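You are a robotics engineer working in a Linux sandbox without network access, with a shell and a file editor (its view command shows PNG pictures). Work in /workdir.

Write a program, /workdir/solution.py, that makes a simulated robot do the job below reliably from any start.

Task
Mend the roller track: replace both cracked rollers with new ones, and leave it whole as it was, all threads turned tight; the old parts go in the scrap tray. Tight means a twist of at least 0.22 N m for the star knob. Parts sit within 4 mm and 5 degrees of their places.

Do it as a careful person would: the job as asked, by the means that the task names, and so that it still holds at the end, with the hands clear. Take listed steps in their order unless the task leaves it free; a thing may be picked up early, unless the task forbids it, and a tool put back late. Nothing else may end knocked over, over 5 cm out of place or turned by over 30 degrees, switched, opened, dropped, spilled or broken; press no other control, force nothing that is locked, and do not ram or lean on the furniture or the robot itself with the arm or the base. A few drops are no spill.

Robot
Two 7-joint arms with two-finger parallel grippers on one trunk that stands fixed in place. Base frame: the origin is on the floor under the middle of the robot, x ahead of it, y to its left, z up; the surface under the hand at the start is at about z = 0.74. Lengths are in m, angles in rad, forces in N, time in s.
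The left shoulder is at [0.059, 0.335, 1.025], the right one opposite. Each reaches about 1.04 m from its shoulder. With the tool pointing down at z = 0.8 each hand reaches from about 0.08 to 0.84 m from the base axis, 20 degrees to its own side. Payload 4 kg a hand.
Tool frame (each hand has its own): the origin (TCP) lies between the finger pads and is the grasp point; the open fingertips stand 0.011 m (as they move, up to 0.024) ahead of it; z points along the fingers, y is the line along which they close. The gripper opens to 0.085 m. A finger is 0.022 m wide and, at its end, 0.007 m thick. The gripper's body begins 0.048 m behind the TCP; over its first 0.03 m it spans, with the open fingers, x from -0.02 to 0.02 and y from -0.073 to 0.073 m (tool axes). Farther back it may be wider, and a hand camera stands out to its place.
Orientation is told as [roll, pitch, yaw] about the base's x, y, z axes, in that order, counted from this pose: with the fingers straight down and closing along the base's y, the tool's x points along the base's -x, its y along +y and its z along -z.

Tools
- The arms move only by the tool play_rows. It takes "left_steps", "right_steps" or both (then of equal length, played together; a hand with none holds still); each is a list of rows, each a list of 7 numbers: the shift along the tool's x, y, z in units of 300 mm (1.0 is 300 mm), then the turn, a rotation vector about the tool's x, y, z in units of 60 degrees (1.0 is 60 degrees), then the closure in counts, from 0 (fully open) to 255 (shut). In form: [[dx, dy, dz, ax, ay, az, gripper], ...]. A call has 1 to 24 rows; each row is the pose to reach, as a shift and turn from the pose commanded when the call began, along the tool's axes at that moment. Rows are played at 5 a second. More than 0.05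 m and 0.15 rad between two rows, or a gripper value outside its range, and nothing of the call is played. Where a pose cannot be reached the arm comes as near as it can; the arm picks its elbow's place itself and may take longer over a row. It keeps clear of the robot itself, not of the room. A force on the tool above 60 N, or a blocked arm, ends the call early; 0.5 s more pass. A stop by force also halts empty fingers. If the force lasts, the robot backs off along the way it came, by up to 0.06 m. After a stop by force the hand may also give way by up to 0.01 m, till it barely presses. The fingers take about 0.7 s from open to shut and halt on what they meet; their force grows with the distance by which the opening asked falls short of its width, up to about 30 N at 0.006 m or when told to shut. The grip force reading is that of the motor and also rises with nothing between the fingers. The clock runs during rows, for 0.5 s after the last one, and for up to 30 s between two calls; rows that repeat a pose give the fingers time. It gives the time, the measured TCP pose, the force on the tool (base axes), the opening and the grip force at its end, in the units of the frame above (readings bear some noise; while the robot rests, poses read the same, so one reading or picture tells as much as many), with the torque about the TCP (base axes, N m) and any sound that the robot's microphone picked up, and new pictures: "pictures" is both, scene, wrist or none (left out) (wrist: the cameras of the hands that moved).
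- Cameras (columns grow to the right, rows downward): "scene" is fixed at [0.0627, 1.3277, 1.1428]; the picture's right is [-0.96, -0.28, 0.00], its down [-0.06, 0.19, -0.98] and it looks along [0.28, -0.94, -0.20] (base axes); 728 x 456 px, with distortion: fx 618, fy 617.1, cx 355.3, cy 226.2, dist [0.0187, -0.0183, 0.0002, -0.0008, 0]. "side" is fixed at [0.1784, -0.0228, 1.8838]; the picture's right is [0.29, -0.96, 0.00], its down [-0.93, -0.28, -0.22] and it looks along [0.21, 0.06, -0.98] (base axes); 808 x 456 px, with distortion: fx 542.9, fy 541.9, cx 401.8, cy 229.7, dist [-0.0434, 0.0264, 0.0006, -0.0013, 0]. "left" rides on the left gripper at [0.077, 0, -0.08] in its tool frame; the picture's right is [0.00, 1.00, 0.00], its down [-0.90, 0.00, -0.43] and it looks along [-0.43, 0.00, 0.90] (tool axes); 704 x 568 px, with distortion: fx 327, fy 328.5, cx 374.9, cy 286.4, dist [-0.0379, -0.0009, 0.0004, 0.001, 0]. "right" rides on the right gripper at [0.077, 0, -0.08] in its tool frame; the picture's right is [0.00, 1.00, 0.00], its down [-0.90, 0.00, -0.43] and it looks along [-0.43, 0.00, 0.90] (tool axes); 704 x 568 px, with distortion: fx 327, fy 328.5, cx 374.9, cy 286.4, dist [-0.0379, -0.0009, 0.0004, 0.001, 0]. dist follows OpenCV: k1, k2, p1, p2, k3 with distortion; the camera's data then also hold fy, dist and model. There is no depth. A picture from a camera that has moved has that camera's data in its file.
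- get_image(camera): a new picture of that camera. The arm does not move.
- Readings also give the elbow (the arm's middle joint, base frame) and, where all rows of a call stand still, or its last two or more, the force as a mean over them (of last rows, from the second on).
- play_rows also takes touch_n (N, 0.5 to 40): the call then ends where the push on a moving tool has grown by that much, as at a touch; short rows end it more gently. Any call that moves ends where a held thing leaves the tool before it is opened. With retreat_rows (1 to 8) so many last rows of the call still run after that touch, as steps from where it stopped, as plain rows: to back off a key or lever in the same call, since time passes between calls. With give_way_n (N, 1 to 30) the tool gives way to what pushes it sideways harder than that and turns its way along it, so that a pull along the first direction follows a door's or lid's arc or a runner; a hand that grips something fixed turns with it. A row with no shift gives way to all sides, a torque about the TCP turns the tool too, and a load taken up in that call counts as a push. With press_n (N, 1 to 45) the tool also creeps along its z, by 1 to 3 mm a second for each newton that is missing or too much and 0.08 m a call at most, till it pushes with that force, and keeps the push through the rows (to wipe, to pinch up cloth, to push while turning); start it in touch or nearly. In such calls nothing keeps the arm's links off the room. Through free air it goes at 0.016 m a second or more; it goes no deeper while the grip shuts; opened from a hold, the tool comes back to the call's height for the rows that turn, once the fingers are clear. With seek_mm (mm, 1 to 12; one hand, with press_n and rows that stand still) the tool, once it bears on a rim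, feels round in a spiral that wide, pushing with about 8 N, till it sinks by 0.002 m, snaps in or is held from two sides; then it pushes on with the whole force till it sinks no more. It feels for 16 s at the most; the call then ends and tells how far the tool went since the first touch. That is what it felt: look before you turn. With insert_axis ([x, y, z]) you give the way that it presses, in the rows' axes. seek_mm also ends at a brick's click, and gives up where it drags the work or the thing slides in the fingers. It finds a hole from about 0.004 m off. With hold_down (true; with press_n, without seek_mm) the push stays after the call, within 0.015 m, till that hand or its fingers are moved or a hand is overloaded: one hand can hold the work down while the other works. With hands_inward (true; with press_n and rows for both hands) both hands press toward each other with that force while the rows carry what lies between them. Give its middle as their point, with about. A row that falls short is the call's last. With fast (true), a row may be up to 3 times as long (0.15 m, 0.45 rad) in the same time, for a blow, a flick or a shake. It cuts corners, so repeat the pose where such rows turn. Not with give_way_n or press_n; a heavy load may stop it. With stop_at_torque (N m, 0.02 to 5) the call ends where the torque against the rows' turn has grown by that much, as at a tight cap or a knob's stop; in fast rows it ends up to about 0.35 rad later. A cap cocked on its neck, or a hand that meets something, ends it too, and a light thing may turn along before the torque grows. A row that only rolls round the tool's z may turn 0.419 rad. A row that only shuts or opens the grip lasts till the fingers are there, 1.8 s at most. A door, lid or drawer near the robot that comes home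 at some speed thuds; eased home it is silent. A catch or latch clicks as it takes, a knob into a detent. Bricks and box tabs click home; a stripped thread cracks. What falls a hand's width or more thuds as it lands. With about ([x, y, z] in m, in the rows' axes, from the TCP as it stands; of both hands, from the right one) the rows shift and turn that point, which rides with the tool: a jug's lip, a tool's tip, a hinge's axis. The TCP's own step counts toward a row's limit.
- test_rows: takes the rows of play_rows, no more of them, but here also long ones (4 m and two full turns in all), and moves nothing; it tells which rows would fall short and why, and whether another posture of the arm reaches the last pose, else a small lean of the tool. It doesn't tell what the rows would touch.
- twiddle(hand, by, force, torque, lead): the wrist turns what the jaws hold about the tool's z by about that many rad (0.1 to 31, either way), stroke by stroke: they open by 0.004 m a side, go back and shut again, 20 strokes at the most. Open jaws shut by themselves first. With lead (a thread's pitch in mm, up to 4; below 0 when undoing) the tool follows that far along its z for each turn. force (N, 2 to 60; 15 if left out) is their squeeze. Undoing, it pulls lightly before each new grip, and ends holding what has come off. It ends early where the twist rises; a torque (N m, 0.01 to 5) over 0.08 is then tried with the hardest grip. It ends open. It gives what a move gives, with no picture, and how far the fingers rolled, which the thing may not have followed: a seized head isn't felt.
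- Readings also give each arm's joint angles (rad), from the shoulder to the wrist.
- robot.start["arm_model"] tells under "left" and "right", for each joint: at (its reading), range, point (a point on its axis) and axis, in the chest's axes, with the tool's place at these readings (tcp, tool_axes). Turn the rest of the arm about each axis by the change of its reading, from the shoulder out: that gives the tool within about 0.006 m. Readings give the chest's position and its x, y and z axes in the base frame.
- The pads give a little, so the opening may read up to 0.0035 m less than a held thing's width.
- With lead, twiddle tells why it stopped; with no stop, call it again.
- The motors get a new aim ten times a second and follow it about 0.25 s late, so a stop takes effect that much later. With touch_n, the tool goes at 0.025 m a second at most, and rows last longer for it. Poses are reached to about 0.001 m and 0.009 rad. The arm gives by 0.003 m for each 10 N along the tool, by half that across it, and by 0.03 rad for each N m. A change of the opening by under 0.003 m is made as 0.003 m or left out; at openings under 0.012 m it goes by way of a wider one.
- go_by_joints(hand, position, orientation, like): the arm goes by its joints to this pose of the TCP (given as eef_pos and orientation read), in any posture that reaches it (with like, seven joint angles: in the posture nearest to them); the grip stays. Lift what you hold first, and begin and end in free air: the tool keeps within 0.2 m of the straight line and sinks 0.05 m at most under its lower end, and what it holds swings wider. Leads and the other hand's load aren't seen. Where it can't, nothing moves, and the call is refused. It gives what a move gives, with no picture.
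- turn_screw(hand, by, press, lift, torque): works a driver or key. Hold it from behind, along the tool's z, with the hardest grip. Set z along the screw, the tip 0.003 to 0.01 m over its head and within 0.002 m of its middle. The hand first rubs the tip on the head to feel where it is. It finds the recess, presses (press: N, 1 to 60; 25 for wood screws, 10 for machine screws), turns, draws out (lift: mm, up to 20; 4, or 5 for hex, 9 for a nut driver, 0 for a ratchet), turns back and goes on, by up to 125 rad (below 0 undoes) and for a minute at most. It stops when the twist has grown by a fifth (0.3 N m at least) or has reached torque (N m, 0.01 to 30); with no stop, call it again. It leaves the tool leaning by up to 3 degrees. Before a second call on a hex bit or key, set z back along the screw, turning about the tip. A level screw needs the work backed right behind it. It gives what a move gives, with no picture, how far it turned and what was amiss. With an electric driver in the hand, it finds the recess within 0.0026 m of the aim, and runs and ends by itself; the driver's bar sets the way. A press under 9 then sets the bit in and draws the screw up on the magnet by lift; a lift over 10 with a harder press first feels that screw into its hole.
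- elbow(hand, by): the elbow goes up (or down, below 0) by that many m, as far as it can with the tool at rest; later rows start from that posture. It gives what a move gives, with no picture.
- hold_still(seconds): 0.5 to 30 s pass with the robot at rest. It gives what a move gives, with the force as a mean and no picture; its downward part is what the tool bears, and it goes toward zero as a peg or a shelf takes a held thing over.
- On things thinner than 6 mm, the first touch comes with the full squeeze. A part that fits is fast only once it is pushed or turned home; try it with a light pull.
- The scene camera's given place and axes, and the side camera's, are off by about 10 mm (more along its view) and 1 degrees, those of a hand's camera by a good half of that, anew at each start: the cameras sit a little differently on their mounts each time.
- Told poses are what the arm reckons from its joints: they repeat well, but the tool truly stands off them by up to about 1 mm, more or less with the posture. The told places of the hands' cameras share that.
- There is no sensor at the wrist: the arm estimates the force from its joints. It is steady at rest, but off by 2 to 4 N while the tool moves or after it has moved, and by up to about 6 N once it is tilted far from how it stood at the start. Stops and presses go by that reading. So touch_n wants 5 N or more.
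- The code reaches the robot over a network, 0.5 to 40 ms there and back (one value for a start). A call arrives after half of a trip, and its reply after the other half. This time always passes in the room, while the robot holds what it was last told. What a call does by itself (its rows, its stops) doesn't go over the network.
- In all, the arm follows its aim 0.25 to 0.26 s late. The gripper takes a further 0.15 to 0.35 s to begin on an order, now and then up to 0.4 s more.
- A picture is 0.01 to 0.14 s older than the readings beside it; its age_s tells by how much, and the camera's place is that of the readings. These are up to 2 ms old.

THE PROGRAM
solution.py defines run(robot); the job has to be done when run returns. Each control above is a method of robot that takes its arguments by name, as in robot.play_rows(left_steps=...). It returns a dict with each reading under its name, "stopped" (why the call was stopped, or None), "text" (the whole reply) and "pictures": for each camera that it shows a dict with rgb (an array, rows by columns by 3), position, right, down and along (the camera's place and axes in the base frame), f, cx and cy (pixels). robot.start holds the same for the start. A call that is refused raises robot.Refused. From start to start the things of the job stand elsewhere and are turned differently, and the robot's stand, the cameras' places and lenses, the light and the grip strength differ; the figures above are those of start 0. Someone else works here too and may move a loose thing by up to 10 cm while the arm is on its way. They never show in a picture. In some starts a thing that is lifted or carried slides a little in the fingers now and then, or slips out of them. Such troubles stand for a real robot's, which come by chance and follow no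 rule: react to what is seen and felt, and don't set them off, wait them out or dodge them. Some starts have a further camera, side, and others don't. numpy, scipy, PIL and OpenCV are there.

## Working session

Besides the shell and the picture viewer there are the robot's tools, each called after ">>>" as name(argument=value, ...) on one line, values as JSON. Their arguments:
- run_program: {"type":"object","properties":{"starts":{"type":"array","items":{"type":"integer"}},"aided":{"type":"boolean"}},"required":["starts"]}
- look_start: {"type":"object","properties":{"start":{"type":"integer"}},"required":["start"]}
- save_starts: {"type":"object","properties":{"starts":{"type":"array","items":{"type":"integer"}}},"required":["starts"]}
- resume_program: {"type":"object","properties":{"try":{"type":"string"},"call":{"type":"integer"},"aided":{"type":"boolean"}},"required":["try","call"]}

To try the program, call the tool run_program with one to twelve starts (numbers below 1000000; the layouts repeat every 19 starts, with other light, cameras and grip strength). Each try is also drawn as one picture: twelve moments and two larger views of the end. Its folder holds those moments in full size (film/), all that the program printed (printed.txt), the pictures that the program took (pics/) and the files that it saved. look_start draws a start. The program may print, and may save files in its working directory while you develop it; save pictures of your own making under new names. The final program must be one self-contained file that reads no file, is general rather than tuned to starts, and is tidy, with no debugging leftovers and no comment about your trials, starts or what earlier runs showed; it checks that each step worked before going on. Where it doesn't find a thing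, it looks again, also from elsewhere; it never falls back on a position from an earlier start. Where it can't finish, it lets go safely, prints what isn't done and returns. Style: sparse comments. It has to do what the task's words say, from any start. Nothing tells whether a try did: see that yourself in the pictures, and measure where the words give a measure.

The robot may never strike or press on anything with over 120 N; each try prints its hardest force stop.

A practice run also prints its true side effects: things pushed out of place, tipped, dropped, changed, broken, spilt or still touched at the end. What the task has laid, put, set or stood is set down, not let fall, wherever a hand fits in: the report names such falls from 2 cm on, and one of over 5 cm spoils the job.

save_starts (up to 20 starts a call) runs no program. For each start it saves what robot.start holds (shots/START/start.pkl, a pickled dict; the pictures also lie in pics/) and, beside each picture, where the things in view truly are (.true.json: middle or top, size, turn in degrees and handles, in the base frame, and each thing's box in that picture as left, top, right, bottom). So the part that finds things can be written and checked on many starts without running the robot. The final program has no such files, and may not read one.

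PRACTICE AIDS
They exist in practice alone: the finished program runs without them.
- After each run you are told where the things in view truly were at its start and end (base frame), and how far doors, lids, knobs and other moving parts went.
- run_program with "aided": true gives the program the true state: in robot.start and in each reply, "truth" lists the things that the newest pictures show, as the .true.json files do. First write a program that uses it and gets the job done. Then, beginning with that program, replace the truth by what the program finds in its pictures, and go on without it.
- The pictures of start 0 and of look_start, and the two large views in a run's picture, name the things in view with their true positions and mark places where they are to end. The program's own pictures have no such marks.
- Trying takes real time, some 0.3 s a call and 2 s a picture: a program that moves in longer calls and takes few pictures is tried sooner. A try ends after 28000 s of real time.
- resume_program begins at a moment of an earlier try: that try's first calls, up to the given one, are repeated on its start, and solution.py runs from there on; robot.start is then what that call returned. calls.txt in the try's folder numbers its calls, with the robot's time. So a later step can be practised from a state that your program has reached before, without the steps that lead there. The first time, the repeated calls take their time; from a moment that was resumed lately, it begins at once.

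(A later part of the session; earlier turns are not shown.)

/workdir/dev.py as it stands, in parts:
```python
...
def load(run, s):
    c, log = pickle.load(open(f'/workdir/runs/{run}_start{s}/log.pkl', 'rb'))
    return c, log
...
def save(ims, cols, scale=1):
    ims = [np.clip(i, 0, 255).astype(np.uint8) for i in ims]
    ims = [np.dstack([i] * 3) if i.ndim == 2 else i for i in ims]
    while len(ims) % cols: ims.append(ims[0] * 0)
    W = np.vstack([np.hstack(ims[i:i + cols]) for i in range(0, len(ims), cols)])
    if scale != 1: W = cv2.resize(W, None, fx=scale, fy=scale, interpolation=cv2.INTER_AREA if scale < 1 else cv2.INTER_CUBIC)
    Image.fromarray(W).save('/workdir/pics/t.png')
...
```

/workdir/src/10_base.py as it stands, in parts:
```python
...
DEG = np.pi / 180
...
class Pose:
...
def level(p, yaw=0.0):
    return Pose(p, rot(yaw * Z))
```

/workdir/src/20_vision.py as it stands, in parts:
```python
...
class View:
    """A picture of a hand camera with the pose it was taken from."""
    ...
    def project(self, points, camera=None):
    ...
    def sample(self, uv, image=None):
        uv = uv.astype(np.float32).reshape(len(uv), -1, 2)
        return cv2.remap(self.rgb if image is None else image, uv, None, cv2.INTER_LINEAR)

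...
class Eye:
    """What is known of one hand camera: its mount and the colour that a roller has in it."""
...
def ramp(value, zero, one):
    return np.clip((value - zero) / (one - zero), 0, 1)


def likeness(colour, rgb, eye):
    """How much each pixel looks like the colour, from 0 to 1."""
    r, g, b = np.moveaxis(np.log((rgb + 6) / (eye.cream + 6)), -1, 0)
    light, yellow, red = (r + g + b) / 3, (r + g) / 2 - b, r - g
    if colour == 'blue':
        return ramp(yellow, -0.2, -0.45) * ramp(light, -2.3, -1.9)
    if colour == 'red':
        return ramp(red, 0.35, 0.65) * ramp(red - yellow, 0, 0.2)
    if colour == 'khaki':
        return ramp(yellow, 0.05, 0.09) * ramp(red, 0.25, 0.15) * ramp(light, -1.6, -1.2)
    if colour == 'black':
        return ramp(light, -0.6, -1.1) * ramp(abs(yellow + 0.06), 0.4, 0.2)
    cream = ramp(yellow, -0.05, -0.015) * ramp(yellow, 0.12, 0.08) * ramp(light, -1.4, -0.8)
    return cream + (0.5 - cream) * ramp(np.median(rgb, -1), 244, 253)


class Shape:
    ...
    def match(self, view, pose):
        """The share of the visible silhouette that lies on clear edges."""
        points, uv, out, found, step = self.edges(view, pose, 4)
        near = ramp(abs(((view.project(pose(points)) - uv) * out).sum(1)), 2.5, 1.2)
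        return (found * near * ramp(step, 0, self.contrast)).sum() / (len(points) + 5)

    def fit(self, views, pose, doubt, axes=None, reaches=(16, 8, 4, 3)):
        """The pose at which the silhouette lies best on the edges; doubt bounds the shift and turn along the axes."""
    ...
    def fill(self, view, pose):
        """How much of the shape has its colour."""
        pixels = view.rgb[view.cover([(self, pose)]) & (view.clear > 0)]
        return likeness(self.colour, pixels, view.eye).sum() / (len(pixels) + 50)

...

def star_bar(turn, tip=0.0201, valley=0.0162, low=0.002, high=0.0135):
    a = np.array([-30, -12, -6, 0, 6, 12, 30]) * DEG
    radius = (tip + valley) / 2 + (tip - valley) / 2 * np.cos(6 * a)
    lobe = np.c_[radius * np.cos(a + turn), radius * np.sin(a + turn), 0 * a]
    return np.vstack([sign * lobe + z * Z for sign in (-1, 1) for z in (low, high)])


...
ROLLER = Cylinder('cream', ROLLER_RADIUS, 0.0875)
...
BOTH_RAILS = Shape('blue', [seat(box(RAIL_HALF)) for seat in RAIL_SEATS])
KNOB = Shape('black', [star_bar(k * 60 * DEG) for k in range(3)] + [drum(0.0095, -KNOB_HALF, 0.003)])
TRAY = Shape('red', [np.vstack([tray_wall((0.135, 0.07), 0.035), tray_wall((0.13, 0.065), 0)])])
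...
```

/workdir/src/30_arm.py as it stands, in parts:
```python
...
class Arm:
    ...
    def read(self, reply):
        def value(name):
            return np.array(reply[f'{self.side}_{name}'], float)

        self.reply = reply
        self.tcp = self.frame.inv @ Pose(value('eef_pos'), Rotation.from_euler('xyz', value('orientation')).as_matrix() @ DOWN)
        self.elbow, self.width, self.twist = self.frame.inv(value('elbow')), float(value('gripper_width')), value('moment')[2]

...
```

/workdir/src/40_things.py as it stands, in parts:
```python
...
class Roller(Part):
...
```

```bash
cd /workdir && cat src/60_job.py; cat tail.py; cat dev.py
```

```text
# ---------------------------------------------------------------- handling

PITCH, THREAD, FLAT = 0.00125, 0.0075, 60 * DEG
Way = collections.namedtuple('Way', 'arm grasp start goal final')


class Job(Scene):
    def __init__(self, robot):
        super().__init__(robot)
        self.tray, self.booked = Tray(level(-0.33 * Y)), {}

    def strains(self, part, poses, usable=True):
        """The cost of each grasp with the part at each pose, by arm, grasp and pose; infinite where it can't be had."""
        turn = np.array([pose.R for pose in poses])
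        R = turn @ np.array([g.pose.R for g in part.grasps])[:, None]
        p = np.einsum('kij,gj->gki', turn, [g.pose.p for g in part.grasps]) + [pose.p for pose in poses]
        lean = np.arccos(np.clip(-R[..., 2, 2], -1, 1))
        cost = np.array([np.where(arm.sign * p[..., 1] > -0.2, arm.strain(p, R), np.inf) for arm in self.arms])
        cost += np.where((lean < 67 * DEG) & np.reshape(usable, (-1, 1)), 2 * lean, np.inf)
        solids = self.obstacles(part)
        for g, hold in enumerate(part.grasps):
            ks = np.flatnonzero(np.isfinite(cost[:, g]).any(0))
            points = hand_points(hold.width + FINGER_ROOM) @ R[g, ks].transpose(0, 2, 1) + p[g, ks, None]
            free = (points[..., 2].min(1) > 0.0025) & (points[..., 1].min(1) > WALL_Y)
            room = np.full(len(ks), -1.0)
            room[free] = gap(points[free], solids, 0.01).min(1)
            cost[:, g, ks] += np.where(room > -0.001, 3 * ramp(room, 0.006, -0.001) ** 2, np.inf)
        return cost + np.array([g.cost / 2 for g in part.grasps])[:, None]

    def spots(self, part):
        """Places on the table to lay the part, and how cramped each is."""
        solids = self.obstacles(part) + [s for other, pose in self.booked.items() if other is not part for s in other.obstacles(pose)]
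        xs, ys = (np.arange(low, high, 0.02) for low, high in TABLE_TOP.T)
        places = np.array(list(itertools.product(xs, ys, [0.012], np.arange(0, 180, 15 if part.length else 180) * DEG)))
        along = np.c_[np.cos(places[:, 3]), np.sin(places[:, 3]), 0 * places[:, 3]]
        points = places[:, None, :3] + part.axis(Pose())[:, :1] * along[:, None]
        edge = np.minimum(points[..., :2] - TABLE_TOP[0], TABLE_TOP[1] - points[..., :2]).min(-1)
        room = np.minimum(gap(points, solids, 0.15), edge - 0.05)
        cramp = 6 * np.exp(-room.min(1) / 0.04) + 6 * np.exp(-room / 0.04).mean(1) + 1.5 * norm(places[:, :3] - part.pose.p)
        tilts = [0] if part.length or part.pose.R[2, 2] > -0.1 else [62, 75, 88]
        variants = turns([a * Z for a in range(0, 360, 180 if part.length else 30)], [t * Y for t in tilts], [0 * Z, -30 * Z][:len(tilts)])
        poses, costs = [], []
        for arm in self.arms:
            reach = norm(places[:, :3] + HAND * Z - arm.shoulder)
            fit = (room.min(1) > 0.022) & (arm.sign * places[:, 1] > -0.2) & (abs(reach - 0.51) < 0.18)
            cost = np.where(fit, cramp + 1.5 * ramp(reach, 0.58, 0.69), np.inf)
            for _ in range(8):
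                k = cost.argmin()
                if np.isfinite(cost[k]):
                    poses += [level(places[k, :3] * (1, 1, 0), places[k, 3]) @ variant for variant in variants]
                    costs += [cost[k]] * len(variants)
                    cost[norm(places[:, :2] - places[k, :2]) < 0.05] = np.inf
        return [pose + -part.lowest(pose) * Z for pose in poses], np.array(costs)

    def via_table(self, part, onward, usable):
        """Spots and their costs, counting what it then takes to get the part on from there."""
        poses, cramp = self.spots(part)
        if not poses:
            raise Failed(f'there is no room to lay the {part.name} down')
        cost = self.strains(part, poses, usable | np.isfinite(onward).any(0))
        tilt = np.arccos(np.clip([pose.R[2, 2] for pose in poses], -1, 1))
        return poses, cost + cramp + np.where(tilt > 0.1, 6 * tilt, np.minimum((cost + onward[..., None]).min((0, 1)), 20))

    def turning(self, knob):
        """The arm and grasp that give the longest stroke on the knob's stud, and the angles that bound the stroke."""
        angles = np.arange(-180, 180, 5) * DEG
        cost = self.strains(knob, [level(knob.seat.p + THREAD * Z, a) for a in angles], [g.firm for g in knob.grasps])
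        cost += np.array([0.4, 0])[:, None, None]
        counts = (50, 38, 26, 14)
        total = np.array([np.mean([np.roll(cost, -k, 2) for k in range(n + 1)], 0) + 120 / n for n in counts])
        n, a, g, k = np.unravel_index(total.argmin(), total.shape)
        if not np.isfinite(total.min()):
            raise Failed(f'the {knob.name} is out of reach')
        return a, g, angles[k], angles[k] + counts[n] * 5 * DEG

    def only(self, part, a, g):
        cost = np.full((2, len(part.grasps), 1), np.inf)
        cost[a, g] = 0
        return cost

    def at_seat(self, part):
        if isinstance(part, Knob):
            a, g, _, high = part.turning
            return [level(part.seat.p + THREAD * Z, high)], self.only(part, a, g)
        poses = part.alike(part.seat)
        return poses, self.strains(part, poses, [g.firm for g in part.grasps])

    def in_tray(self, part):
        solids = self.obstacles(part)
        places = [self.tray.pose @ level((x, y, 0.0187)) for x in (0, -0.012, 0.012) for y in both_ways(0, 0.008, 0.016, 0.024, 0.032, 0.04)]
        places = [place for place in places if gap(part.axis(place), solids).min() > 0.0146] or places
        poses = [pose for place in places for pose in part.alike(place)]
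        offsets = self.tray.pose.inv(np.array([pose.p for pose in poses]))
        return poses, self.strains(part, poses) + 40 * abs(abs(offsets[:, 1]) - 0.024) + 10 * abs(offsets[:, 0])

    def at_start(self, part):
        if isinstance(part, Knob) and part.on_stud():
            a, g, low, _ = part.turning
            centre = np.r_[part.seat.p[:2], np.clip(part.pose.p[2], part.seat.p[2], part.seat.p[2] + THREAD)]
            return [level(centre, low + (heading(part.pose.R[:, 0]) - low) % FLAT)], self.only(part, a, g)
        return part.alike(), self.strains(part, part.alike())

    def way(self, part, destination, park):
        """The easiest arm, grasp and poses for taking the part to its destination, or else to a spot on the way."""
        (starts, start), (goals, goal) = self.at_start(part), destination(part)
        grip = start.min(2) + [[0 if part.views and part.views[0].eye is arm.eye else 0.5] for arm in self.arms]
        final = not park and np.isfinite(grip + goal.min(2)).any() and (part.length or part.pose.R[2, 2] > 0.9)
        if not final:
            goals, goal = self.via_table(part, goal.min(2), np.isfinite(grip).any(0))
        total = grip[..., None] + goal
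        a, g, k = np.unravel_index(total.argmin(), total.shape)
        if np.isfinite(total[a, g, k]):
            return Way(self.arms[a], part.grasps[g], starts[start[a, g].argmin()], goals[k], final)
        return None

    def take(self, part, way):
        arm, grasp, part.pose = way.arm, way.grasp, way.start
        tcp, solids = part.pose @ grasp.pose, self.obstacles(part)
        roomy = [extra for extra in (0.024, 0.017) if gap(tcp(hand_points(grasp.width + extra)), solids).min() > 0.004]
        opening = grasp.width + max(roomy + [FINGER_ROOM])
        self.travel(arm, backed(tcp, 0.05), opening)
        arm.play([arm.aim])
        view = arm.look()
        seen = part.refit(part.views + [view], part.pose)
        if part.shape.match(view, seen) < 0.45 or norm(seen.p - part.pose.p) > 0.007:
            raise Retry('it is not where it was seen')
        if not (isinstance(part, Knob) and part.on_stud()):
            part.pose = seen + max(-part.lowest(seen), 0) * Z
        tcp, part.laid = part.pose @ grasp.pose, False
        arm.settle(backed(tcp, 0.035))
        if not arm.move(tcp, step=0.005, touch_n=8):
            arm.settle(tcp)
        if norm(arm.tcp.p - tcp.p) > 0.004 or abs(arm.grip(SHUT) - grasp.width) > 0.0065:
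            arm.grip(opening)
            arm.move(backed(tcp, 0.05))
            raise Retry('the grasp missed')
        arm.load, arm.hold = part, grasp.pose.inv

    def lift(self, arm):
        up = self.rise(arm, [arm.aim], 0.008, 0.015)[0]
        self.check_grip(arm, arm.follow([arm.aim + up * Z], step=0.012))

    def lower(self, arm, goal):
        """Brings the load down on the goal till it touches; returns how far above the goal it stopped."""
        part, tcp = arm.load, goal @ arm.hold.inv
        up = self.rise(arm, [tcp], 0.005, 0.012)[0] * Z
        self.travel(arm, tcp + up)
        arm.settle(tcp + up)
        self.check_grip(arm)
        view = arm.look()
        seen = part.shape.fit([view], arm.tcp @ arm.hold, np.array([0.004, 0.0003, 0.002, 0, 0.05, 0.002]), arm.tcp.R)
        if part.shape.match(view, seen) > 0.6:
            arm.hold = arm.tcp.inv @ seen
            tcp = goal @ arm.hold.inv
            arm.settle(tcp + up)
        self.check_grip(arm, arm.move(tcp + -0.006 * Z, step=0.004, touch_n=6))
        return arm.tcp.p[2] - tcp.p[2]

    def feel_in(self, arm):
        """Feels round for the seat under a light push; returns how far the load sank."""
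        height = arm.tcp.p[2]
        self.check_grip(arm, arm.play([arm.aim] * 2, press_n=9, seek_mm=4, insert_axis=(-Z @ arm.aim.R).tolist()))
        return height - arm.tcp.p[2]

    def seat(self, arm, goal):
        for _ in range(2):
            high = self.lower(arm, goal)
            for _ in range(3):
                if high > 0.004:
                    high -= self.feel_in(arm)
            if high <= 0.004:
                return
            self.lift(arm)
        raise Retry('it did not go into its seat')

    def release(self, arm):
        part, arm.load = arm.load, None
        part.pose, part.laid = arm.tcp @ arm.hold, True
        arm.grip(arm.width + FINGER_ROOM)
        arm.move(backed(arm.tcp, 0.05))

    def stroke(self, arm, centre, hold, start, end, opening, pace=0.38, **options):
        """Shuts or opens the fingers at the start angle and swings the hand about the stud."""
        count = int(abs(end - start) / (pace if hold.R[2, 2] < -0.9999 else 0.13)) + 2
        return arm.play([level(centre, a) @ hold for a in np.linspace(start, end, count)], opening, **options)

    def on_thread(self, arm):
        """Whether the held knob stays put under a light pull."""
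        aim, height = arm.aim, arm.tcp.p[2]
        self.check_grip(arm, arm.play([aim + 0.003 * Z] * 2))
        fast = arm.tcp.p[2] - height < 0.001
        if fast:
            arm.play([aim])
        return fast

    def unscrew(self, arm, knob):
        _, g, low, high = knob.turning
        hold, centre, angle = knob.grasps[g].pose, knob.pose.p, low + (heading(knob.pose.R[:, 0]) - low) % FLAT
        knob.tight = False
        while centre[2] < knob.seat.p[2] + 2 * THREAD:
            self.stroke(arm, centre, hold, angle, high, SHUT)
            if not self.on_thread(arm):
                return
            step, angle = PITCH * (high - angle) / (2 * np.pi) * Z, low + (high - low) % FLAT
            self.stroke(arm, centre, hold, high, angle, 0.049)
            centre = centre + step
            arm.play([level(centre, angle) @ hold])
        raise Failed(f'the {knob.name} does not come off')

    def start_thread(self, arm, high):
        for _ in range(3):
            centre = (arm.tcp @ arm.hold).p - 0.001 * Z
            self.stroke(arm, centre, arm.hold.inv, high, high - FLAT, SHUT)
            if self.on_thread(arm):
                return
            self.stroke(arm, centre + 0.002 * Z, arm.hold.inv, high - FLAT, high, SHUT)
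            self.feel_in(arm)
        raise Retry('the thread did not take')

    def turn_tight(self, arm, centre, hold, angle):
        """Turns on in small steps with a fresh grip; whether the twist then rose well above what is asked."""
        idle, twists = [], []
        for a in (angle + 0.03, angle):
            arm.play([level(centre, a) @ hold] * 3)
            idle.append(arm.twist)
        width = arm.grip(SHUT)
        for step in range(1, 13):
            arm.play([level(centre, angle - 3 * DEG * step) @ hold] * 3)
            twists.append(arm.twist - np.mean(idle))
            if sum(twists[-3:]) > 3 * 0.55 or arm.width > width + 0.0008:
                return True
        return False

    def screw(self, arm, knob):
        _, g, low, high = knob.turning
        self.start_thread(arm, high)
        arm.load, hold, angle, turned, stopped = None, knob.grasps[g].pose, high - FLAT, FLAT, None
        while not knob.tight and turned * PITCH / (2 * np.pi) < 2 * THREAD:
            centre = knob.seat.p + max(THREAD - turned * PITCH / (2 * np.pi), 0) * Z
            start = high - (high - angle + 1e-6) % FLAT
            arm.grip(0.049)
            self.stroke(arm, centre, hold, angle, start, 0.049)
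            if stopped:
                knob.tight, stopped = self.turn_tight(arm, centre, hold, start), None
            else:
                stopped = self.stroke(arm, centre, hold, start, low, SHUT, 0.19, stop_at_torque=0.35)
            middle = (low + high) / 2
            angle = middle + wrap(heading((arm.aim @ hold.inv).R[:, 0]) - middle)
            turned += max(start - angle, 0.1)
        arm.grip(0.052)
        arm.move(backed(arm.tcp, 0.05))
        knob.pose, knob.laid = level(knob.seat.p, angle), True
        if not knob.tight:
            raise Retry('the knob did not come tight')

    def carry(self, part, way):
        screwed = isinstance(part, Knob) and part.on_stud()
        self.take(part, way)
        if screwed:
            self.unscrew(way.arm, part)
        self.lift(way.arm)
        if way.final:
            self.seat(way.arm, way.goal)
        else:
            self.lower(way.arm, way.goal)
        if way.final and isinstance(part, Knob):
            self.screw(way.arm, part)
        else:
            self.release(way.arm)

    def lay_aside(self, arm):
        """Lays whatever the hand holds on the table."""
        part = arm.load
        g = np.argmin([norm((arm.hold @ each.pose).p) + norm(rotvec(arm.hold.R @ each.pose.R)) for each in part.grasps])
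        usable = np.arange(len(part.grasps)) == g
        poses, cost = self.via_table(part, np.full((2, len(usable)), np.inf), usable)
        self.lift(arm)
        self.lower(arm, poses[cost[self.arms.index(arm), g].argmin()])
        self.release(arm)

    def bring(self, part, destination, arrived, park=False):
        """Gets the part to its destination, looking for it again and going on if it slips or is moved."""
        part.views = []
        for _ in range(25):
            try:
                for arm in self.arms:
                    if arm.load:
                        self.lay_aside(arm)
                if part.views and arrived(part):
                    return
                way = None if part.lost else self.way(part, destination, park)
                if not part.views or way and way.arm.eye is not part.views[0].eye:
                    self.locate(part, way and way.arm)
                elif way:
                    self.carry(part, way)
                    self.locate(part, way.arm)
                else:
                    raise Failed(f'the {part.name} lies where no hand can take it')
            except Retry:
                part.views = []
        raise Failed(f'the {part.name} could not be placed')

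    def park(self, part):
        def aside(part):
            fixtures = self.things[0].obstacles() + self.tray.obstacles()
            return part.lowest(part.pose) < 0.008 and gap(part.pose(part.body), fixtures).min() > 0.01 and abs(part.pose.p[1]) > 0.2

        self.bring(part, self.at_seat, aside, park=True)
        self.booked.pop(part, None)

    def scrap(self, part):
        def inside(part):
            if part.laid and part.pose.p[2] < 0.035 and not self.locate_fixture(self.tray):
                raise Failed('the scrap tray was not found')
            return part.laid and (abs(self.tray.pose.inv(part.axis(part.pose))) < (0.13, 0.06, 0.035)).all()

        self.bring(part, self.in_tray, inside)

    def fit(self, part):
        self.bring(part, self.at_seat, lambda part: part.laid and part.on_seat() and getattr(part, 'tight', True))

    def survey(self):
        self.find_track()
        rollers = [Roller(seat, 'cracked roller') for seat in ROLLER_SEATS]
        self.rails = [Rail(seat, 'rail') for seat in RAIL_SEATS]
        self.knobs = [Knob(seat, 'star knob') for seat in KNOB_SEATS]
        cradle = Cradle(level(0.33 * Y))
        cradle.lost = self.tray.lost = True
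        self.things += rollers + self.rails + self.knobs + [self.tray, cradle]
        cracks = self.calibrate(self.arms[0])
        self.locate_fixture(cradle)
        self.spares = []
        for _ in range(2):
            self.spares.append(Roller(cradle.pose, 'new roller'))
            self.spares[-1].lost = True
            self.locate(self.spares[-1])
            self.things.append(self.spares[-1])
        cracks += self.calibrate(self.arms[1])
        if not self.locate_fixture(self.tray):
            raise Failed('the scrap tray was not found')
        order = np.argsort(-cracks)
        if cracks[order[1]] < 1.5 * cracks[order[2]]:
            raise Failed('the cracked rollers could not be told from the sound ones')
        self.cracked = [rollers[k] for k in sorted(order[:2])]
        for spare, old in zip(self.spares, self.cracked):
            spare.seat = old.seat
        for knob in self.knobs:
            knob.turning = self.turning(knob)
        for rail in self.rails[::-1]:
            way = self.way(rail, self.at_seat, True)
            if way:
                self.booked[rail] = way.goal

    def steps(self):
        return [('take the knobs off', self.park, self.knobs[::-1]), ('take the rails off', self.park, self.rails[::-1]),
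                ('put the cracked rollers in the scrap tray', self.scrap, self.cracked), ('fit the new rollers', self.fit, self.spares),
                ('put the rails back', self.fit, self.rails), ('turn the knobs tight', self.fit, self.knobs)]


def run(robot):
    job = Job(robot)
    job.survey()
    for _, action, parts in job.steps():
        for part in parts:
            action(part)
    for arm in job.arms:
        job.rest(arm)


# ---- development logging
import pickle, sys, time, traceback
LOG, STATE = [], dict(tag='', depth=0, t=0, truth=None, job=None)
def say(*a): print(f"{STATE['t']:5.0f}", '  ' * STATE['depth'], *a)
def true_of(part, arm):
    T = [t for t in STATE['truth'] or [] if part.name.split()[-1] in t['name'] and 'cradle' not in t['name']]
    if not T: return None
    c0 = STATE.get('c0')
    if c0 is None: return None
    t = min(T, key=lambda t: norm(np.array(t['centre']) - c0 - part.pose.p))
    return f"err {((part.pose.p - np.array(t['centre']) + c0) * 1000).round(1)} true yaw {t['yaw']} tilt {t['tilt']}"
def brief(v):
    if isinstance(v, Part): return f"<{v.name} {(v.pose.p * 1000).round().astype(int)} yaw {heading(v.pose.R[:, 0]) / DEG:.1f} tilt {np.arccos(np.clip(v.pose.R[2, 2], -1, 1)) / DEG:.1f}{' LOST' if v.lost else ''}>"
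    if isinstance(v, Thing): return f"<{type(v).__name__} {(v.pose.p * 1000).round().astype(int)} yaw {heading(v.pose.R[:, 0]) / DEG:.1f}>"
    if isinstance(v, Arm): return v.side
    if isinstance(v, Way): return f"{v.arm.side} w {v.grasp.width} off {(v.grasp.pose(fingertip(v.grasp.width) * Z) * 1000).round()} lean {norm(yaw_and_lean(v.start @ v.grasp.pose)[1]) / DEG:.0f}/{norm(yaw_and_lean(v.goal @ v.grasp.pose)[1]) / DEG:.0f} to {v.goal.p.round(2)} final {bool(v.final)}"
    if isinstance(v, Pose): return f"{(v.p * 1000).round().astype(int)}"
    if isinstance(v, float): return f"{v:.4f}"
    if isinstance(v, list) and v and isinstance(v[0], tuple): return str([(round(float(m), 2), (p.p * 1000).round().astype(int).tolist(), round(np.arccos(np.clip(p.R[2, 2], -1, 1)) / DEG)) for m, p in v[:4]])
    if isinstance(v, (list, type(brief))) or callable(v): return ''
    return str(v)
def traced(cls, name, enter=True, leave=True):
    inner = getattr(cls, name)
    def outer(self, *a, **k):
        if enter: say(name, *map(brief, a))
        old = STATE['tag']; STATE['tag'] = name + ' ' + ' '.join(x.name for x in a if isinstance(x, Part)) + ' '.join(x.load.name for x in a if isinstance(x, Arm) and x.load); STATE['depth'] += enter
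        try:
            r = inner(self, *a, **k)
        except (Retry, Failed) as e:
            if not getattr(e, 'told', 0): say('!!!', name, type(e).__name__, e, 'picture', len(LOG)); e.told = 1
            raise
        finally:
            STATE['depth'] -= enter; STATE['tag'] = old
        if name == 'locate': say('located', brief(a[0]), 'marks', [round(float(a[0].shape.rating([v], a[0].pose)), 2) for v in a[0].views], true_of(a[0], None), 'picture', len(LOG))
        elif name == 'locate_fixture': say('fixture', brief(a[0]), r)
        elif name == 'take': say('held', round(a[1].arm.width, 4), true_of(a[0], None))
        elif name == 'lower':
            a[0].load.pose = a[0].tcp @ a[0].hold; say('contact', round(r * 1000, 1), 'hold', (a[0].hold.p * 1000).round(1), 'off', ((a[0].load.pose.p - a[1].p) * 1000).round(1))
        elif leave: say(name, '->', brief(r))
        return r
    setattr(cls, name, outer)
for n in ('bring', 'carry', 'lay_aside', 'hand_over', 'drag'):
    if hasattr(Job, n): traced(Job, n, leave=False)
for n in ('locate', 'locate_fixture', 'candidates', 'calibrate', 'take', 'lower', 'feel_in', 'turn_tight', 'turning'): traced(Job, n, enter=False)
for n in ('unscrew', 'screw', 'seat', 'route', 'lift'): traced(Job, n, enter=False, leave=False)
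_look, _play = Arm.look, Arm.play
def look(self):
    r = self.robot.get_image(camera=self.side)
    STATE['truth'] = r.get('truth')
    pic = dict(r['pictures'][self.side]); pic['rgb'] = cv2.imencode('.png', pic['rgb'])[1]
    LOG.append(dict(side=self.side, tag=STATE['tag'], pic=pic, tcp=(self.tcp.p, self.tcp.R), w=self.width, truth=r.get('truth'), t=STATE['t'],
                    mount=(self.eye.mount.p, self.eye.mount.R), cream=self.eye.cream, hold=self.load and (self.hold.p, self.hold.R),
                    things=[(type(t).__name__, t.pose.p, t.pose.R, t.lost) for t in STATE['job'].things]))
    return View(r['pictures'][self.side], self.tcp, self.width, self.eye)
def play(self, poses, opening=None, **o):
    s = _play(self, poses, opening, **o)
    STATE['t'] = self.reply['time_s']
    if s and not ('touch_n' in o and 'changed by' in s): say('stop', self.side, STATE['tag'], s[:90], 'at', self.tcp.p.round(3), 'w', self.width, 'post', np.round(self.posture(self.tcp.p, self.tcp.R, self.elbow), 2), 'q', np.round(self.reply[self.side + '_joint angles'], 2))
    return s
Arm.look, Arm.play = look, play
_init, _run = Job.__init__, run
def init(self, robot):
    _init(self, robot); STATE['job'] = self
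Job.__init__ = init
def run(robot):
    out, sys.stdout = sys.stdout, open('log.txt', 'w', buffering=1)
    np.set_printoptions(suppress=True, linewidth=220, legacy='1.25')
    T = [t['centre'] for t in robot.start.get('truth', []) if t['name'] == 'guide rail']
    if T: STATE['c0'] = np.r_[np.mean(T, 0)[:2], TABLE]
    t0 = time.time()
    try:
        (globals().get('experiment') or _run)(robot)
        say('END', round(time.time() - t0), 's real')
    except Exception as e:
        traceback.print_exc(file=sys.stdout); print('CRASH', repr(e), file=out)
    finally:
        pickle.dump((STATE.get('c0'), LOG), open('log.pkl', 'wb'))
import glob, pickle, sys, time
exec(''.join(open(f).read() for f in sorted(glob.glob('/workdir/src/[0-9]*.py'))))
from PIL import Image
np.set_printoptions(suppress=True, linewidth=200, precision=2)
def load(run, s):
    c, log = pickle.load(open(f'/workdir/runs/{run}_start{s}/log.pkl', 'rb'))
    return c, log
def mkview(l, eye):
    return View(l['pic'], Pose(l['p'], l['R']), l['w'], eye)
def save(ims, cols, scale=1):
    ims = [np.clip(i, 0, 255).astype(np.uint8) for i in ims]
    ims = [np.dstack([i] * 3) if i.ndim == 2 else i for i in ims]
    while len(ims) % cols: ims.append(ims[0] * 0)
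    W = np.vstack([np.hstack(ims[i:i + cols]) for i in range(0, len(ims), cols)])
    if scale != 1: W = cv2.resize(W, None, fx=scale, fy=scale, interpolation=cv2.INTER_AREA if scale < 1 else cv2.INTER_CUBIC)
    Image.fromarray(W).save('/workdir/pics/t.png')
def draw(v, shape, pose, reach=4, size=None, zoom=1):
    im = cv2.resize(255 * (v.rgb / 255) ** 0.7, None, fx=zoom, fy=zoom, interpolation=cv2.INTER_CUBIC)
    p, uv, out, ok, _ = shape.edges(v, pose, reach)
    z = lambda a: tuple(((a + .5) * zoom - .5).round().astype(int).tolist())
    for a, b, o, n in zip(v.project(pose(p)), uv, ok, out):
        cv2.circle(im, z(a), 1 if zoom > 1 else 0, (0, 255, 0) if o else (255, 0, 255), -1)
        if o: cv2.circle(im, z(b), 0, (255, 0, 0), -1)
    if size:
        m = z(v.project(pose.p)); im = cv2.getRectSubPix(im.astype(np.float32), (size * zoom, size * zoom), (float(m[0]), float(m[1])))
    return im
def tpose(t):
    a = np.radians(t['yaw'] + (90 if 'roller' in t['name'] else 0))
    return level(t['centre'], a)
def geteye(s, side):
    p, R, cream = pickle.load(open('/workdir/eyes013.pkl', 'rb'))[s, side]
    e = Eye(); e.mount, e.cream = Pose(p, R), cream
    return e
```

```bash
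cd /workdir && cat t12.py; cat runs/015_start0/log.txt | head -150; cat mont.py
```

```text
exec(open('/workdir/dev.py').read())
from vis0 import things, trackc
class Fake:
    pass
def setup(s):
    r=Fake(); r.start=pickle.load(open(f'/workdir/shots/{s}/start.pkl','rb')); J=Job(r); c=np.r_[trackc(s),TABLE]
    for a in J.arms: a.set_frame(level(c))
    T=things(s); P=lambda t,z=None,off=90: level(np.r_[(t['centre']-c)[:2],t['centre'][2]-TABLE if z is None else z],(t['yaw']+off)*DEG)
    rollers=[Roller(k,'cracked') for k in ROLLER_SEATS]; J.rails=[Rail(k,'rail') for k in RAIL_SEATS]; J.knobs=[Knob(k,'knob') for k in KNOB_SEATS]
    J.tray.pose=level((0,-.31,0)); cr=Cradle(P([t for t in T if t['name']=='roller cradle'][0],0))
    J.spares=[Roller(P(t),'new') for t in T if t['name']=='roller' and t['centre'][2]<.775]
    J.cracked=[rollers[1],rollers[4]]
    for a,b in zip(J.spares,J.cracked): a.seat=b.seat
    J.things+=rollers+J.rails+J.knobs+[J.tray,cr]+J.spares
    return J
def desc(J,part,w):
    if not w: return 'NONE'
    lean=lambda p:round(norm(yaw_and_lean(p@w.grasp.pose)[1])/DEG)
    return f"{w.arm.side[0]} off {(w.grasp.pose(fingertip(w.grasp.width)*Z)*1000).round()} lean {lean(w.start)}/{lean(w.goal)} to {w.goal.p.round(2)[:2]} {heading(w.goal.R[:,0])/DEG:.0f}{'F' if w.final else ''}"
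def plot(J):
    im=np.full((190,330,3),90,np.uint8); f=lambda p:np.int32(np.c_[165-p[:,1]*250,130-p[:,0]*250]*8)
    cv2.fillConvexPoly(im,cv2.convexHull(f(box((.35,.625,0),(.135,.005,0)))),(170,170,170),shift=3)
    for t in J.things:
        for pose,half,r in t.obstacles(): cv2.fillConvexPoly(im,cv2.convexHull(f(pose(box(half+r)))),{Bench:(120,120,120),Tray:(200,30,30),Cradle:(150,140,90),Roller:(255,255,220),Rail:(40,70,220),Knob:(0,0,0)}[type(t)],shift=3)
    for a in J.arms: cv2.circle(im,tuple((f(a.shoulder[None])[0]//8).tolist()),int(.7*250),(0,255,0))
    return im
if __name__=='__main__':
  ims=[]
  for s in map(int,sys.argv[1:]):
    J=setup(s); t0=time.time()
    for k in J.knobs: k.turning=J.turning(k)
    print(s,[(k.turning[0].item(),round(norm(yaw_and_lean(k.grasps[k.turning[1]].pose)[1])/DEG),round((k.turning[3]-k.turning[2])/DEG)) for k in J.knobs])
    for r in J.rails[::-1]:
        w=J.way(r,J.at_seat,True)
        if w: J.booked[r]=w.goal
    out=[]
    for p in J.knobs[::-1]+J.rails[::-1]:
        w=J.way(p,J.at_seat,True); out.append(desc(J,p,w)); J.booked.pop(p,None)
        if w: p.pose=w.goal
    ims.append(plot(J))
    for p,d in [(p,J.in_tray) for p in J.cracked]+[(p,J.at_seat) for p in J.spares+J.rails+J.knobs]:
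        w=J.way(p,d,False); out.append(desc(J,p,w))
        if w: p.pose=w.goal
    if len(sys.argv)<6: print('\n'.join('    '+o for o in out),round(time.time()-t0,1))
    else: print('   ',''.join(o[0] for o in out),[o for o in out[4:] if not o.endswith('F') or 'lean 0/0' not in o])
  save(ims,5)
   33  calibrate -> [0.08433628 0.8940058  0.06758189 0.13515687 1.0653837  0.14574122]
   41  fixture <Cradle [ -4 345   0] yaw -24.3> True
   46  candidates -> [(0.97, [-18, 314, 26], 0), (0.8, [17, 463, 20], 2)]
   51  candidates -> [(0.97, [-18, 314, 26], 0), (0.59, [-13, 433, 20], 2)]
   51  located <new roller [-18 314  26] yaw -24.9 tilt 0.0> marks [0.97, 0.97] err [1.  0.  0.2] true yaw -115.0 tilt 0 picture 12
   57  candidates -> [(0.59, [17, 464, 18], 2)]
   64  candidates -> [(0.87, [17, 464, 18], 2)]
   64  located <new roller [ 17 464  18] yaw 45.1 tilt 1.9> marks [0.84, 0.96] err [ 0.4 -0.1  0.1] true yaw 135.0 tilt 2 picture 16
   97  calibrate -> [0.07902002 1.0041757  0.10217023 0.14553094 0.97956324 0.1407013 ]
  104  fixture <Tray [   0 -310    0] yaw 0.1> True
  104  turning -> (1, 21, 1.7453292519943295, 6.1086523819801535)
  104  turning -> (1, 21, 1.5707963267948966, 5.934119456780721)
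  104  bring <star knob [100   0  92] yaw 0.0 tilt 0.0>  
  114    located <star knob [100   0  92] yaw -0.6 tilt 1.3> marks [0.76, 0.78] err [ 0.2 -0.1  0.3] true yaw -90.0 tilt 0 picture 26
  114    carry <star knob [100   0  92] yaw -0.6 tilt 1.3> right w 0.0352 off [ 0.  0. -8.] lean 0/0 to [ 0.2  -0.4   0.01] final False
  130      held 0.0407 err [-0.   0.   0.5] true yaw -90.0 tilt 0
  253      contact 0.7 hold [ 1.1 -0.  14. ] off [ 0.7 -0.1  0.7]
  262    located <star knob [ 205 -399   15] yaw 120.3 tilt 1.3> marks [0.84, 0.81] err [ 0.4 -0.8  0.7] true yaw -90.0 tilt 0 picture 30
  262  bring <star knob [-100    0   92] yaw 0.0 tilt 0.0>  
  270    located <star knob [-100    1   93] yaw -0.1 tilt 1.4> marks [0.83, 0.81] err [-0.1  0.5  0.5] true yaw -90.0 tilt 0 picture 32
  270    carry <star knob [-100    1   93] yaw -0.1 tilt 1.4> right w 0.0352 off [ 0.  0. -8.] lean 0/0 to [-0.04 -0.2   0.01] final False
  288      held 0.0407 err [0.  0.  0.5] true yaw -90.0 tilt 0
  406      contact 0.7 hold [ 1.3 -0.1 13.3] off [0.6 0.4 0.7]
  414    located <star knob [ -36 -201   15] yaw -116.6 tilt 0.5> marks [0.86, 0.78] err [ 0.4 -0.4  0.6] true yaw 34.0 tilt 0 picture 36
  414  bring <rail [100   0  65] yaw 90.0 tilt 0.0>  
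  422    located <rail [100  -1  65] yaw 90.0 tilt 2.0> marks [0.86, 0.94] err [ 0.2 -1.   0.4] true yaw -90.0 tilt 0 picture 38
  422    carry <rail [100  -1  65] yaw 90.0 tilt 2.0> right w 0.021 off [ 0.  0. -9.] lean 2/0 to [ 0.1  -0.5   0.01] final False
  437      held 0.0207 err [ 0.3 -1.   0.3] true yaw -90.0 tilt 0
  455      contact 0.9 hold [ 1.1 -0.1 13. ] off [0.4 0.4 0.9]
  463    located <rail [ 105 -500   14] yaw 0.1 tilt 0.6> marks [0.97, 0.93] err [-0.2 -0.6  0.5] true yaw -180.0 tilt 0 picture 42
  463  bring <rail [-100    0   65] yaw 90.0 tilt 0.0>  
  474    located <rail [-100    0   65] yaw 90.0 tilt 0.4> marks [0.88, 0.93] err [ 0.  -0.   0.1] true yaw -90.0 tilt 0 picture 44
  474    carry <rail [-100    0   65] yaw 90.0 tilt 0.4> left w 0.021 off [ 0.  0. -9.] lean 0/0 to [0.22 0.46 0.01] final False
  489      held 0.0207 err [0.  0.1 0.1] true yaw -90.0 tilt 0
  504      contact -0.1 hold [ 0.2  0.3 14.2] off [ 0.8  0.1 -0.1]
  512    located <rail [226 460  13] yaw -164.9 tilt 0.4> marks [0.97, 0.76] err [ 0.6 -0.8  0.2] true yaw 15.0 tilt 0 picture 48
  512  bring <cracked roller [  0 -78  42] yaw 0.0 tilt 0.0>  
  523    located <cracked roller [  0 -79  42] yaw -0.0 tilt 0.1> marks [0.97, 0.94] err [ 0.2 -0.5  0.2] true yaw -90.0 tilt 0 picture 50
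  523    carry <cracked roller [  0 -79  42] yaw -0.0 tilt 0.1> right w 0.0292 off [  0.   0. -10.] lean 0/0 to [ 0.   -0.33  0.02] final True
  536      held 0.0292 err [ 0.2 -0.6  0.2] true yaw -90.0 tilt 0
  550      contact 0.6 hold [ 0.5 -0.  13.6] off [0.3 0.3 0.6]
  558    candidates -> [(0.45, [0, -334, 18], 0)]
  563    candidates -> [(0.48, [0, -334, 18], 1)]
  568    candidates -> [(0.45, [0, -334, 18], 0)]
  574    candidates -> [(0.53, [1, -333, 18], 0), (0.46, [-66, -564, 66], 0), (0.36, [-113, -361, 96], 4)]
  579    candidates -> [(0.43, [0, -334, 17], 0)]
  584    candidates -> [(0.48, [0, -334, 18], 1)]
  589    candidates -> [(0.46, [0, -334, 18], 0), (0.31, [-82, -364, 72], 2)]
  595    candidates -> 
  602    candidates -> 
  610    candidates -> [(0.59, [0, -333, 19], 0)]
  617    candidates -> [(0.43, [0, -334, 18], 0), (0.31, [-93, -399, 65], 3)]
  622    candidates -> [(0.46, [1, -334, 18], 1)]
  627    candidates -> [(0.47, [0, -334, 18], 1)]
  633    candidates -> [(0.53, [1, -333, 19], 0)]
  639    candidates -> [(0.49, [0, -334, 18], 1)]
  644    candidates -> [(0.47, [0, -334, 17], 1)]
  649    candidates -> [(0.46, [1, -334, 18], 1)]
  656    candidates -> [(0.77, [1, -333, 19], 0), (0.54, [259, -20, 22], 6), (0.37, [259, -161, 76], 13), (0.32, [262, -46, 60], 2)]
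  662    candidates -> [(0.42, [0, -334, 17], 0)]
  667    candidates -> [(0.46, [0, -334, 18], 1), (0.31, [-96, -366, 62], 2)]
  672    candidates -> [(0.44, [0, -334, 17], 1)]
  680    candidates -> [(0.56, [254, -50, 8], 0), (0.38, [265, 49, 54], 11)]
  680    located <cracked roller [254 -50  15] yaw 83.5 tilt 0.2> marks [0.15, 0.61] err [254.4 -23.7 -27.1] true yaw -90.0 tilt 0 picture 96
  688    fixture <Tray [   0 -309    0] yaw 0.1> True
  688    !!! bring Failed the cracked roller lies where no hand can take it picture 98
Traceback (most recent call last):
  File "solution.py", line 1271, in run
    (globals().get('experiment') or _run)(robot)
    ~~~~~~~~~~~~~~~~~~~~~~~~~~~~~~~~~~~~~^^^^^^^
  File "solution.py", line 1195, in run
    action(part)
    ~~~~~~^^^^^^
  File "solution.py", line 1147, in scrap
    self.bring(part, self.in_tray, inside)
    ~~~~~~~~~~^^^^^^^^^^^^^^^^^^^^^^^^^^^^
  File "solution.py", line 1227, in outer
    r = inner(self, *a, **k)
  File "solution.py", line 1128, in bring
    raise Failed(f'the {part.name} lies where no hand can take it')
<run_path>.Failed: the cracked roller lies where no hand can take it
import sys
from PIL import Image, ImageDraw
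def mont(files,out,cols=2,scale=1.0,crop=None):
    ims=[]
    for f in files:
        im=Image.open(f).convert('RGB')
        if crop: im=im.crop(crop)
        im=im.resize((int(im.width*scale),int(im.height*scale)),Image.LANCZOS)
        ImageDraw.Draw(im).text((3,3),f.split('/')[-1],fill=(255,255,0)); ims.append(im)
    w=max(i.width for i in ims);h=max(i.height for i in ims)
    W=Image.new('RGB',(w*cols,h*((len(ims)+cols-1)//cols)))
    for i,im in enumerate(ims): W.paste(im,(i%cols*w,i//cols*h))
    W.save(out)
if __name__=='__main__':
    a=sys.argv[1:]
    crop=None
    if a[2]!='-': crop=tuple(map(int,a[2].split(',')))
    mont(a[3:],'/workdir/pics/t.png',int(a[0]),float(a[1]),crop)
```

View /workdir/start0/pics/000_side.png

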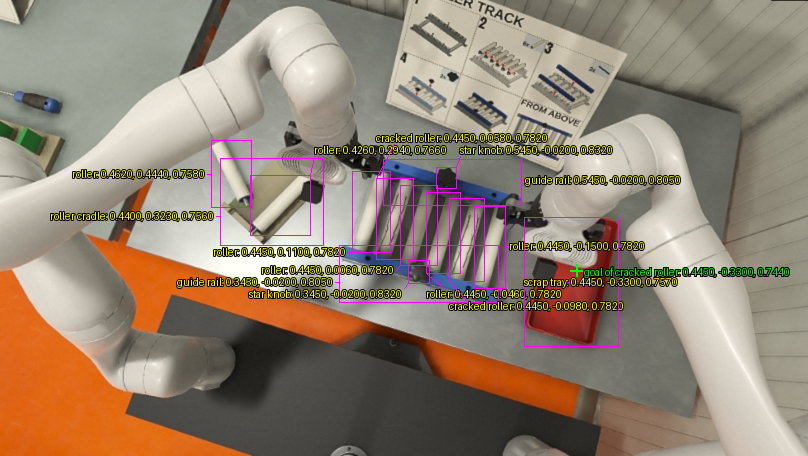

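```bash
cd /workdir && cat >> dev.py <<'EOF'
class Log:
    def __init__(self, run, s):
        self.c0, self.log = pickle.load(open(glob.glob(f'/workdir/runs/{run}_start{s}/log.pkl')[0], 'rb')); self.eyes = {}
    def __len__(self): return len(self.log)
    def view(self, i):
        l = self.log[i]; key = l['side'], tuple(l['mount'][0]), tuple(l['cream'])
        if key not in self.eyes:
            e = self.eyes[key] = Eye(); e.mount, e.cream = Pose(*l['mount']), l['cream']
        pic = dict(l['pic']); pic['rgb'] = cv2.imdecode(pic['rgb'], 1)
        return View(pic, Pose(*l['tcp']), l['w'], self.eyes[key])
    def truth(self, i, name=''):
        return [(t['name'], (np.array(t['centre']) - self.c0), t['yaw'], t['tilt']) for t in self.log[i]['truth'] or [] if name in t['name']]
    def things(self, i):
        return [(n, Pose(p, R), lost) for n, p, R, lost in self.log[i]['things']]
EOF
cat > t13.py <<'EOF'
exec(open('/workdir/dev.py').read())
L=Log('015',0)
ims=[]
for i in (52,53):
    v=L.view(i); print(L.log[i]['tag'], L.truth(i,'cracked'), v.eye.cream)
    pose=level((0,-.334,.0187))
    print(ROLLER.match(v,pose), ROLLER.fill(v,pose))
    ims+=[v.rgb, 255*likeness('cream',v.rgb,v.eye)]
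    uv=v.project(pose(np.array([(0,.015*np.sin(a),.015*np.cos(a)) for a in np.arange(-90,91,15)*DEG])))
    rgb=v.sample(uv)[:,0]; r,g,b=np.log((rgb+6)/(v.eye.cream+6)).T
    print(np.c_[rgb,(r+g+b)/3,(r+g)/2-b,r-g])
save(ims,2,0.8)
EOF
python3 t13.py
```

```text
locate cracked roller [('cracked roller', array([0.  , 0.08, 0.04]), -90.0, 0), ('cracked roller', array([ 0.  , -0.33,  0.02]), -90.0, 0)] [175.88 173.86 159.29]
0.3978042957115573 0.6450303
[[ 48.28  23.69  16.    -1.68   0.51   0.59]
 [ 77.94  48.    38.55  -1.1    0.32   0.43]
 [ 91.28  69.96  58.18  -0.81   0.2    0.24]
 [125.62 115.38  97.75  -0.39   0.11   0.07]
 [ 89.93  82.86  68.74  -0.71   0.12   0.07]
 [171.81 168.5  150.36  -0.04   0.03   0.01]
 [187.06 185.15 169.68   0.06  -0.    -0.  ]
 [191.3  188.91 173.7    0.08  -0.     0.  ]
 [189.12 186.56 170.62   0.07   0.     0.  ]
 [168.35 163.04 145.19  -0.06   0.04   0.02]
 [115.9   98.48  84.12  -0.52   0.13   0.14]
 [120.9  107.71  91.47  -0.45   0.12   0.1 ]
 [191.96 186.12 169.12   0.07   0.02   0.02]]
locate cracked roller [('cracked roller', array([0.  , 0.08, 0.04]), -90.0, 0), ('cracked roller', array([ 0.  , -0.33,  0.02]), -90.0, 0)] [175.88 173.86 159.29]
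0.5604907903338101 0.8175523
[[ 65.7   59.64  47.51  -1.02   0.16   0.08]
 [ 97.78  84.93  74.96  -0.65   0.09   0.12]
 [ 50.6   31.09  24.31  -1.48   0.32   0.41]
 [ 88.51  77.07  66.39  -0.75   0.11   0.12]
 [ 72.72  67.75  55.38  -0.91   0.13   0.05]
 [123.98 120.57 104.64  -0.36   0.06   0.02]
 [129.77 126.42 110.3   -0.32   0.05   0.01]
 [132.62 129.   113.12  -0.3    0.05   0.02]
 [128.39 126.22 110.1   -0.32   0.05   0.01]
 [ 33.78  27.61  19.09  -1.69   0.29   0.16]
 [119.56 108.56  95.56  -0.44   0.08   0.08]
 [108.14  92.99  80.14  -0.57   0.12   0.13]
 [100.78  79.66  67.66  -0.69   0.17   0.21]]
```

View /workdir/pics/t.png

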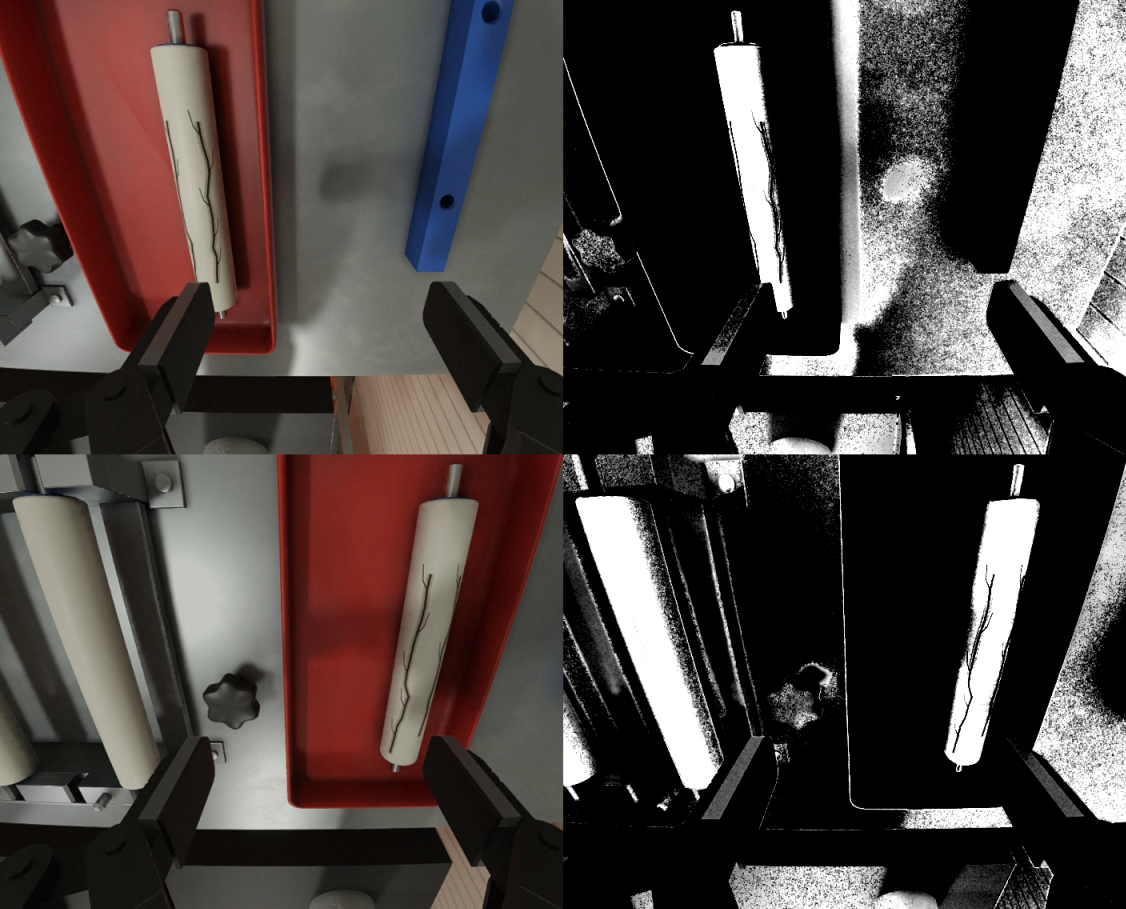

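```bash
cd /workdir && python3 - <<'EOF'
import re
p='src/20_vision.py'; s=open(p).read()
s=s.replace("""    cream = ramp(yellow, -0.05, -0.015) * ramp(yellow, 0.12, 0.08) * ramp(light, -1.4, -0.8)
""","""    tint = np.maximum(red - 0.04, 0)
    cream = ramp(yellow, -0.05, -0.015) * ramp(yellow - 1.2 * tint, 0.12, 0.08) * ramp(light + tint, -1.4, -0.8) * ramp(red, 0.7, 0.5)
""")
s=s.replace("def star_bar(turn, tip=0.0201, valley=0.0162, low=0.002, high=0.0135):","def star_bar(turn, peak=0.0201, valley=0.0162, low=0.002, high=0.0135):")
s=s.replace("(tip + valley) / 2 + (tip - valley) / 2","(peak + valley) / 2 + (peak - valley) / 2")
s=s.replace("[star_bar(k * 60 * DEG) for k in range(3)]","[star_bar(turn * DEG) for turn in (30, 90, 150)]")
open(p,'w').write(s)
EOF
cat > t13.py <<'EOF'
exec(open('/workdir/dev.py').read())
L=Log('015',0)
for i in range(52,60):
    v=L.view(i); pose=ROLLER.fit([v,L.view(i^1)],level((0,-.334,.0187)),Roller.doubt)
    print(i,pose.p*1000,ROLLER.match(v,pose), ROLLER.fill(v,pose))
c,log=load('013',24)
print(len(log),[ (i,l['tag']) for i,l in enumerate(log)][-14:])
save([255*(l['pic']['rgb']/255)**.7 for l in log[-4:]],2,0.8)
EOF
python3 t13.py
```

```text
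52 [   0.14 -333.46   18.98] 0.9688742429553246 0.92289615
53 [   0.14 -333.46   18.98] 0.9701214713358917 0.9341753
54 [   0.15 -333.56   19.06] 0.9708440065494534 0.94395036
55 [   0.15 -333.56   19.06] 0.9651252930428406 0.92259306
56 [   0.17 -333.44   19.14] 0.9679222742432156 0.91712624
57 [   0.17 -333.44   19.14] 0.9668025492533516 0.93851256
58 [   0.49 -333.01   17.88] 0.975609756097561 0.9387144
59 [   0.49 -333.01   17.88] 0.9753221994493065 0.93598956
60 [(46, 'pre roller'), (47, 'lifted roller'), (48, 'carried roller'), (49, 'put roller'), (50, 'pre roller'), (51, 'pre roller'), (52, 'lifted roller'), (53, 'carried roller'), (54, 'put roller'), (55, 'parked'), (56, 'pre guide rail'), (57, 'pre guide rail'), (58, 'lifted guide rail'), (59, 'lost')]
```

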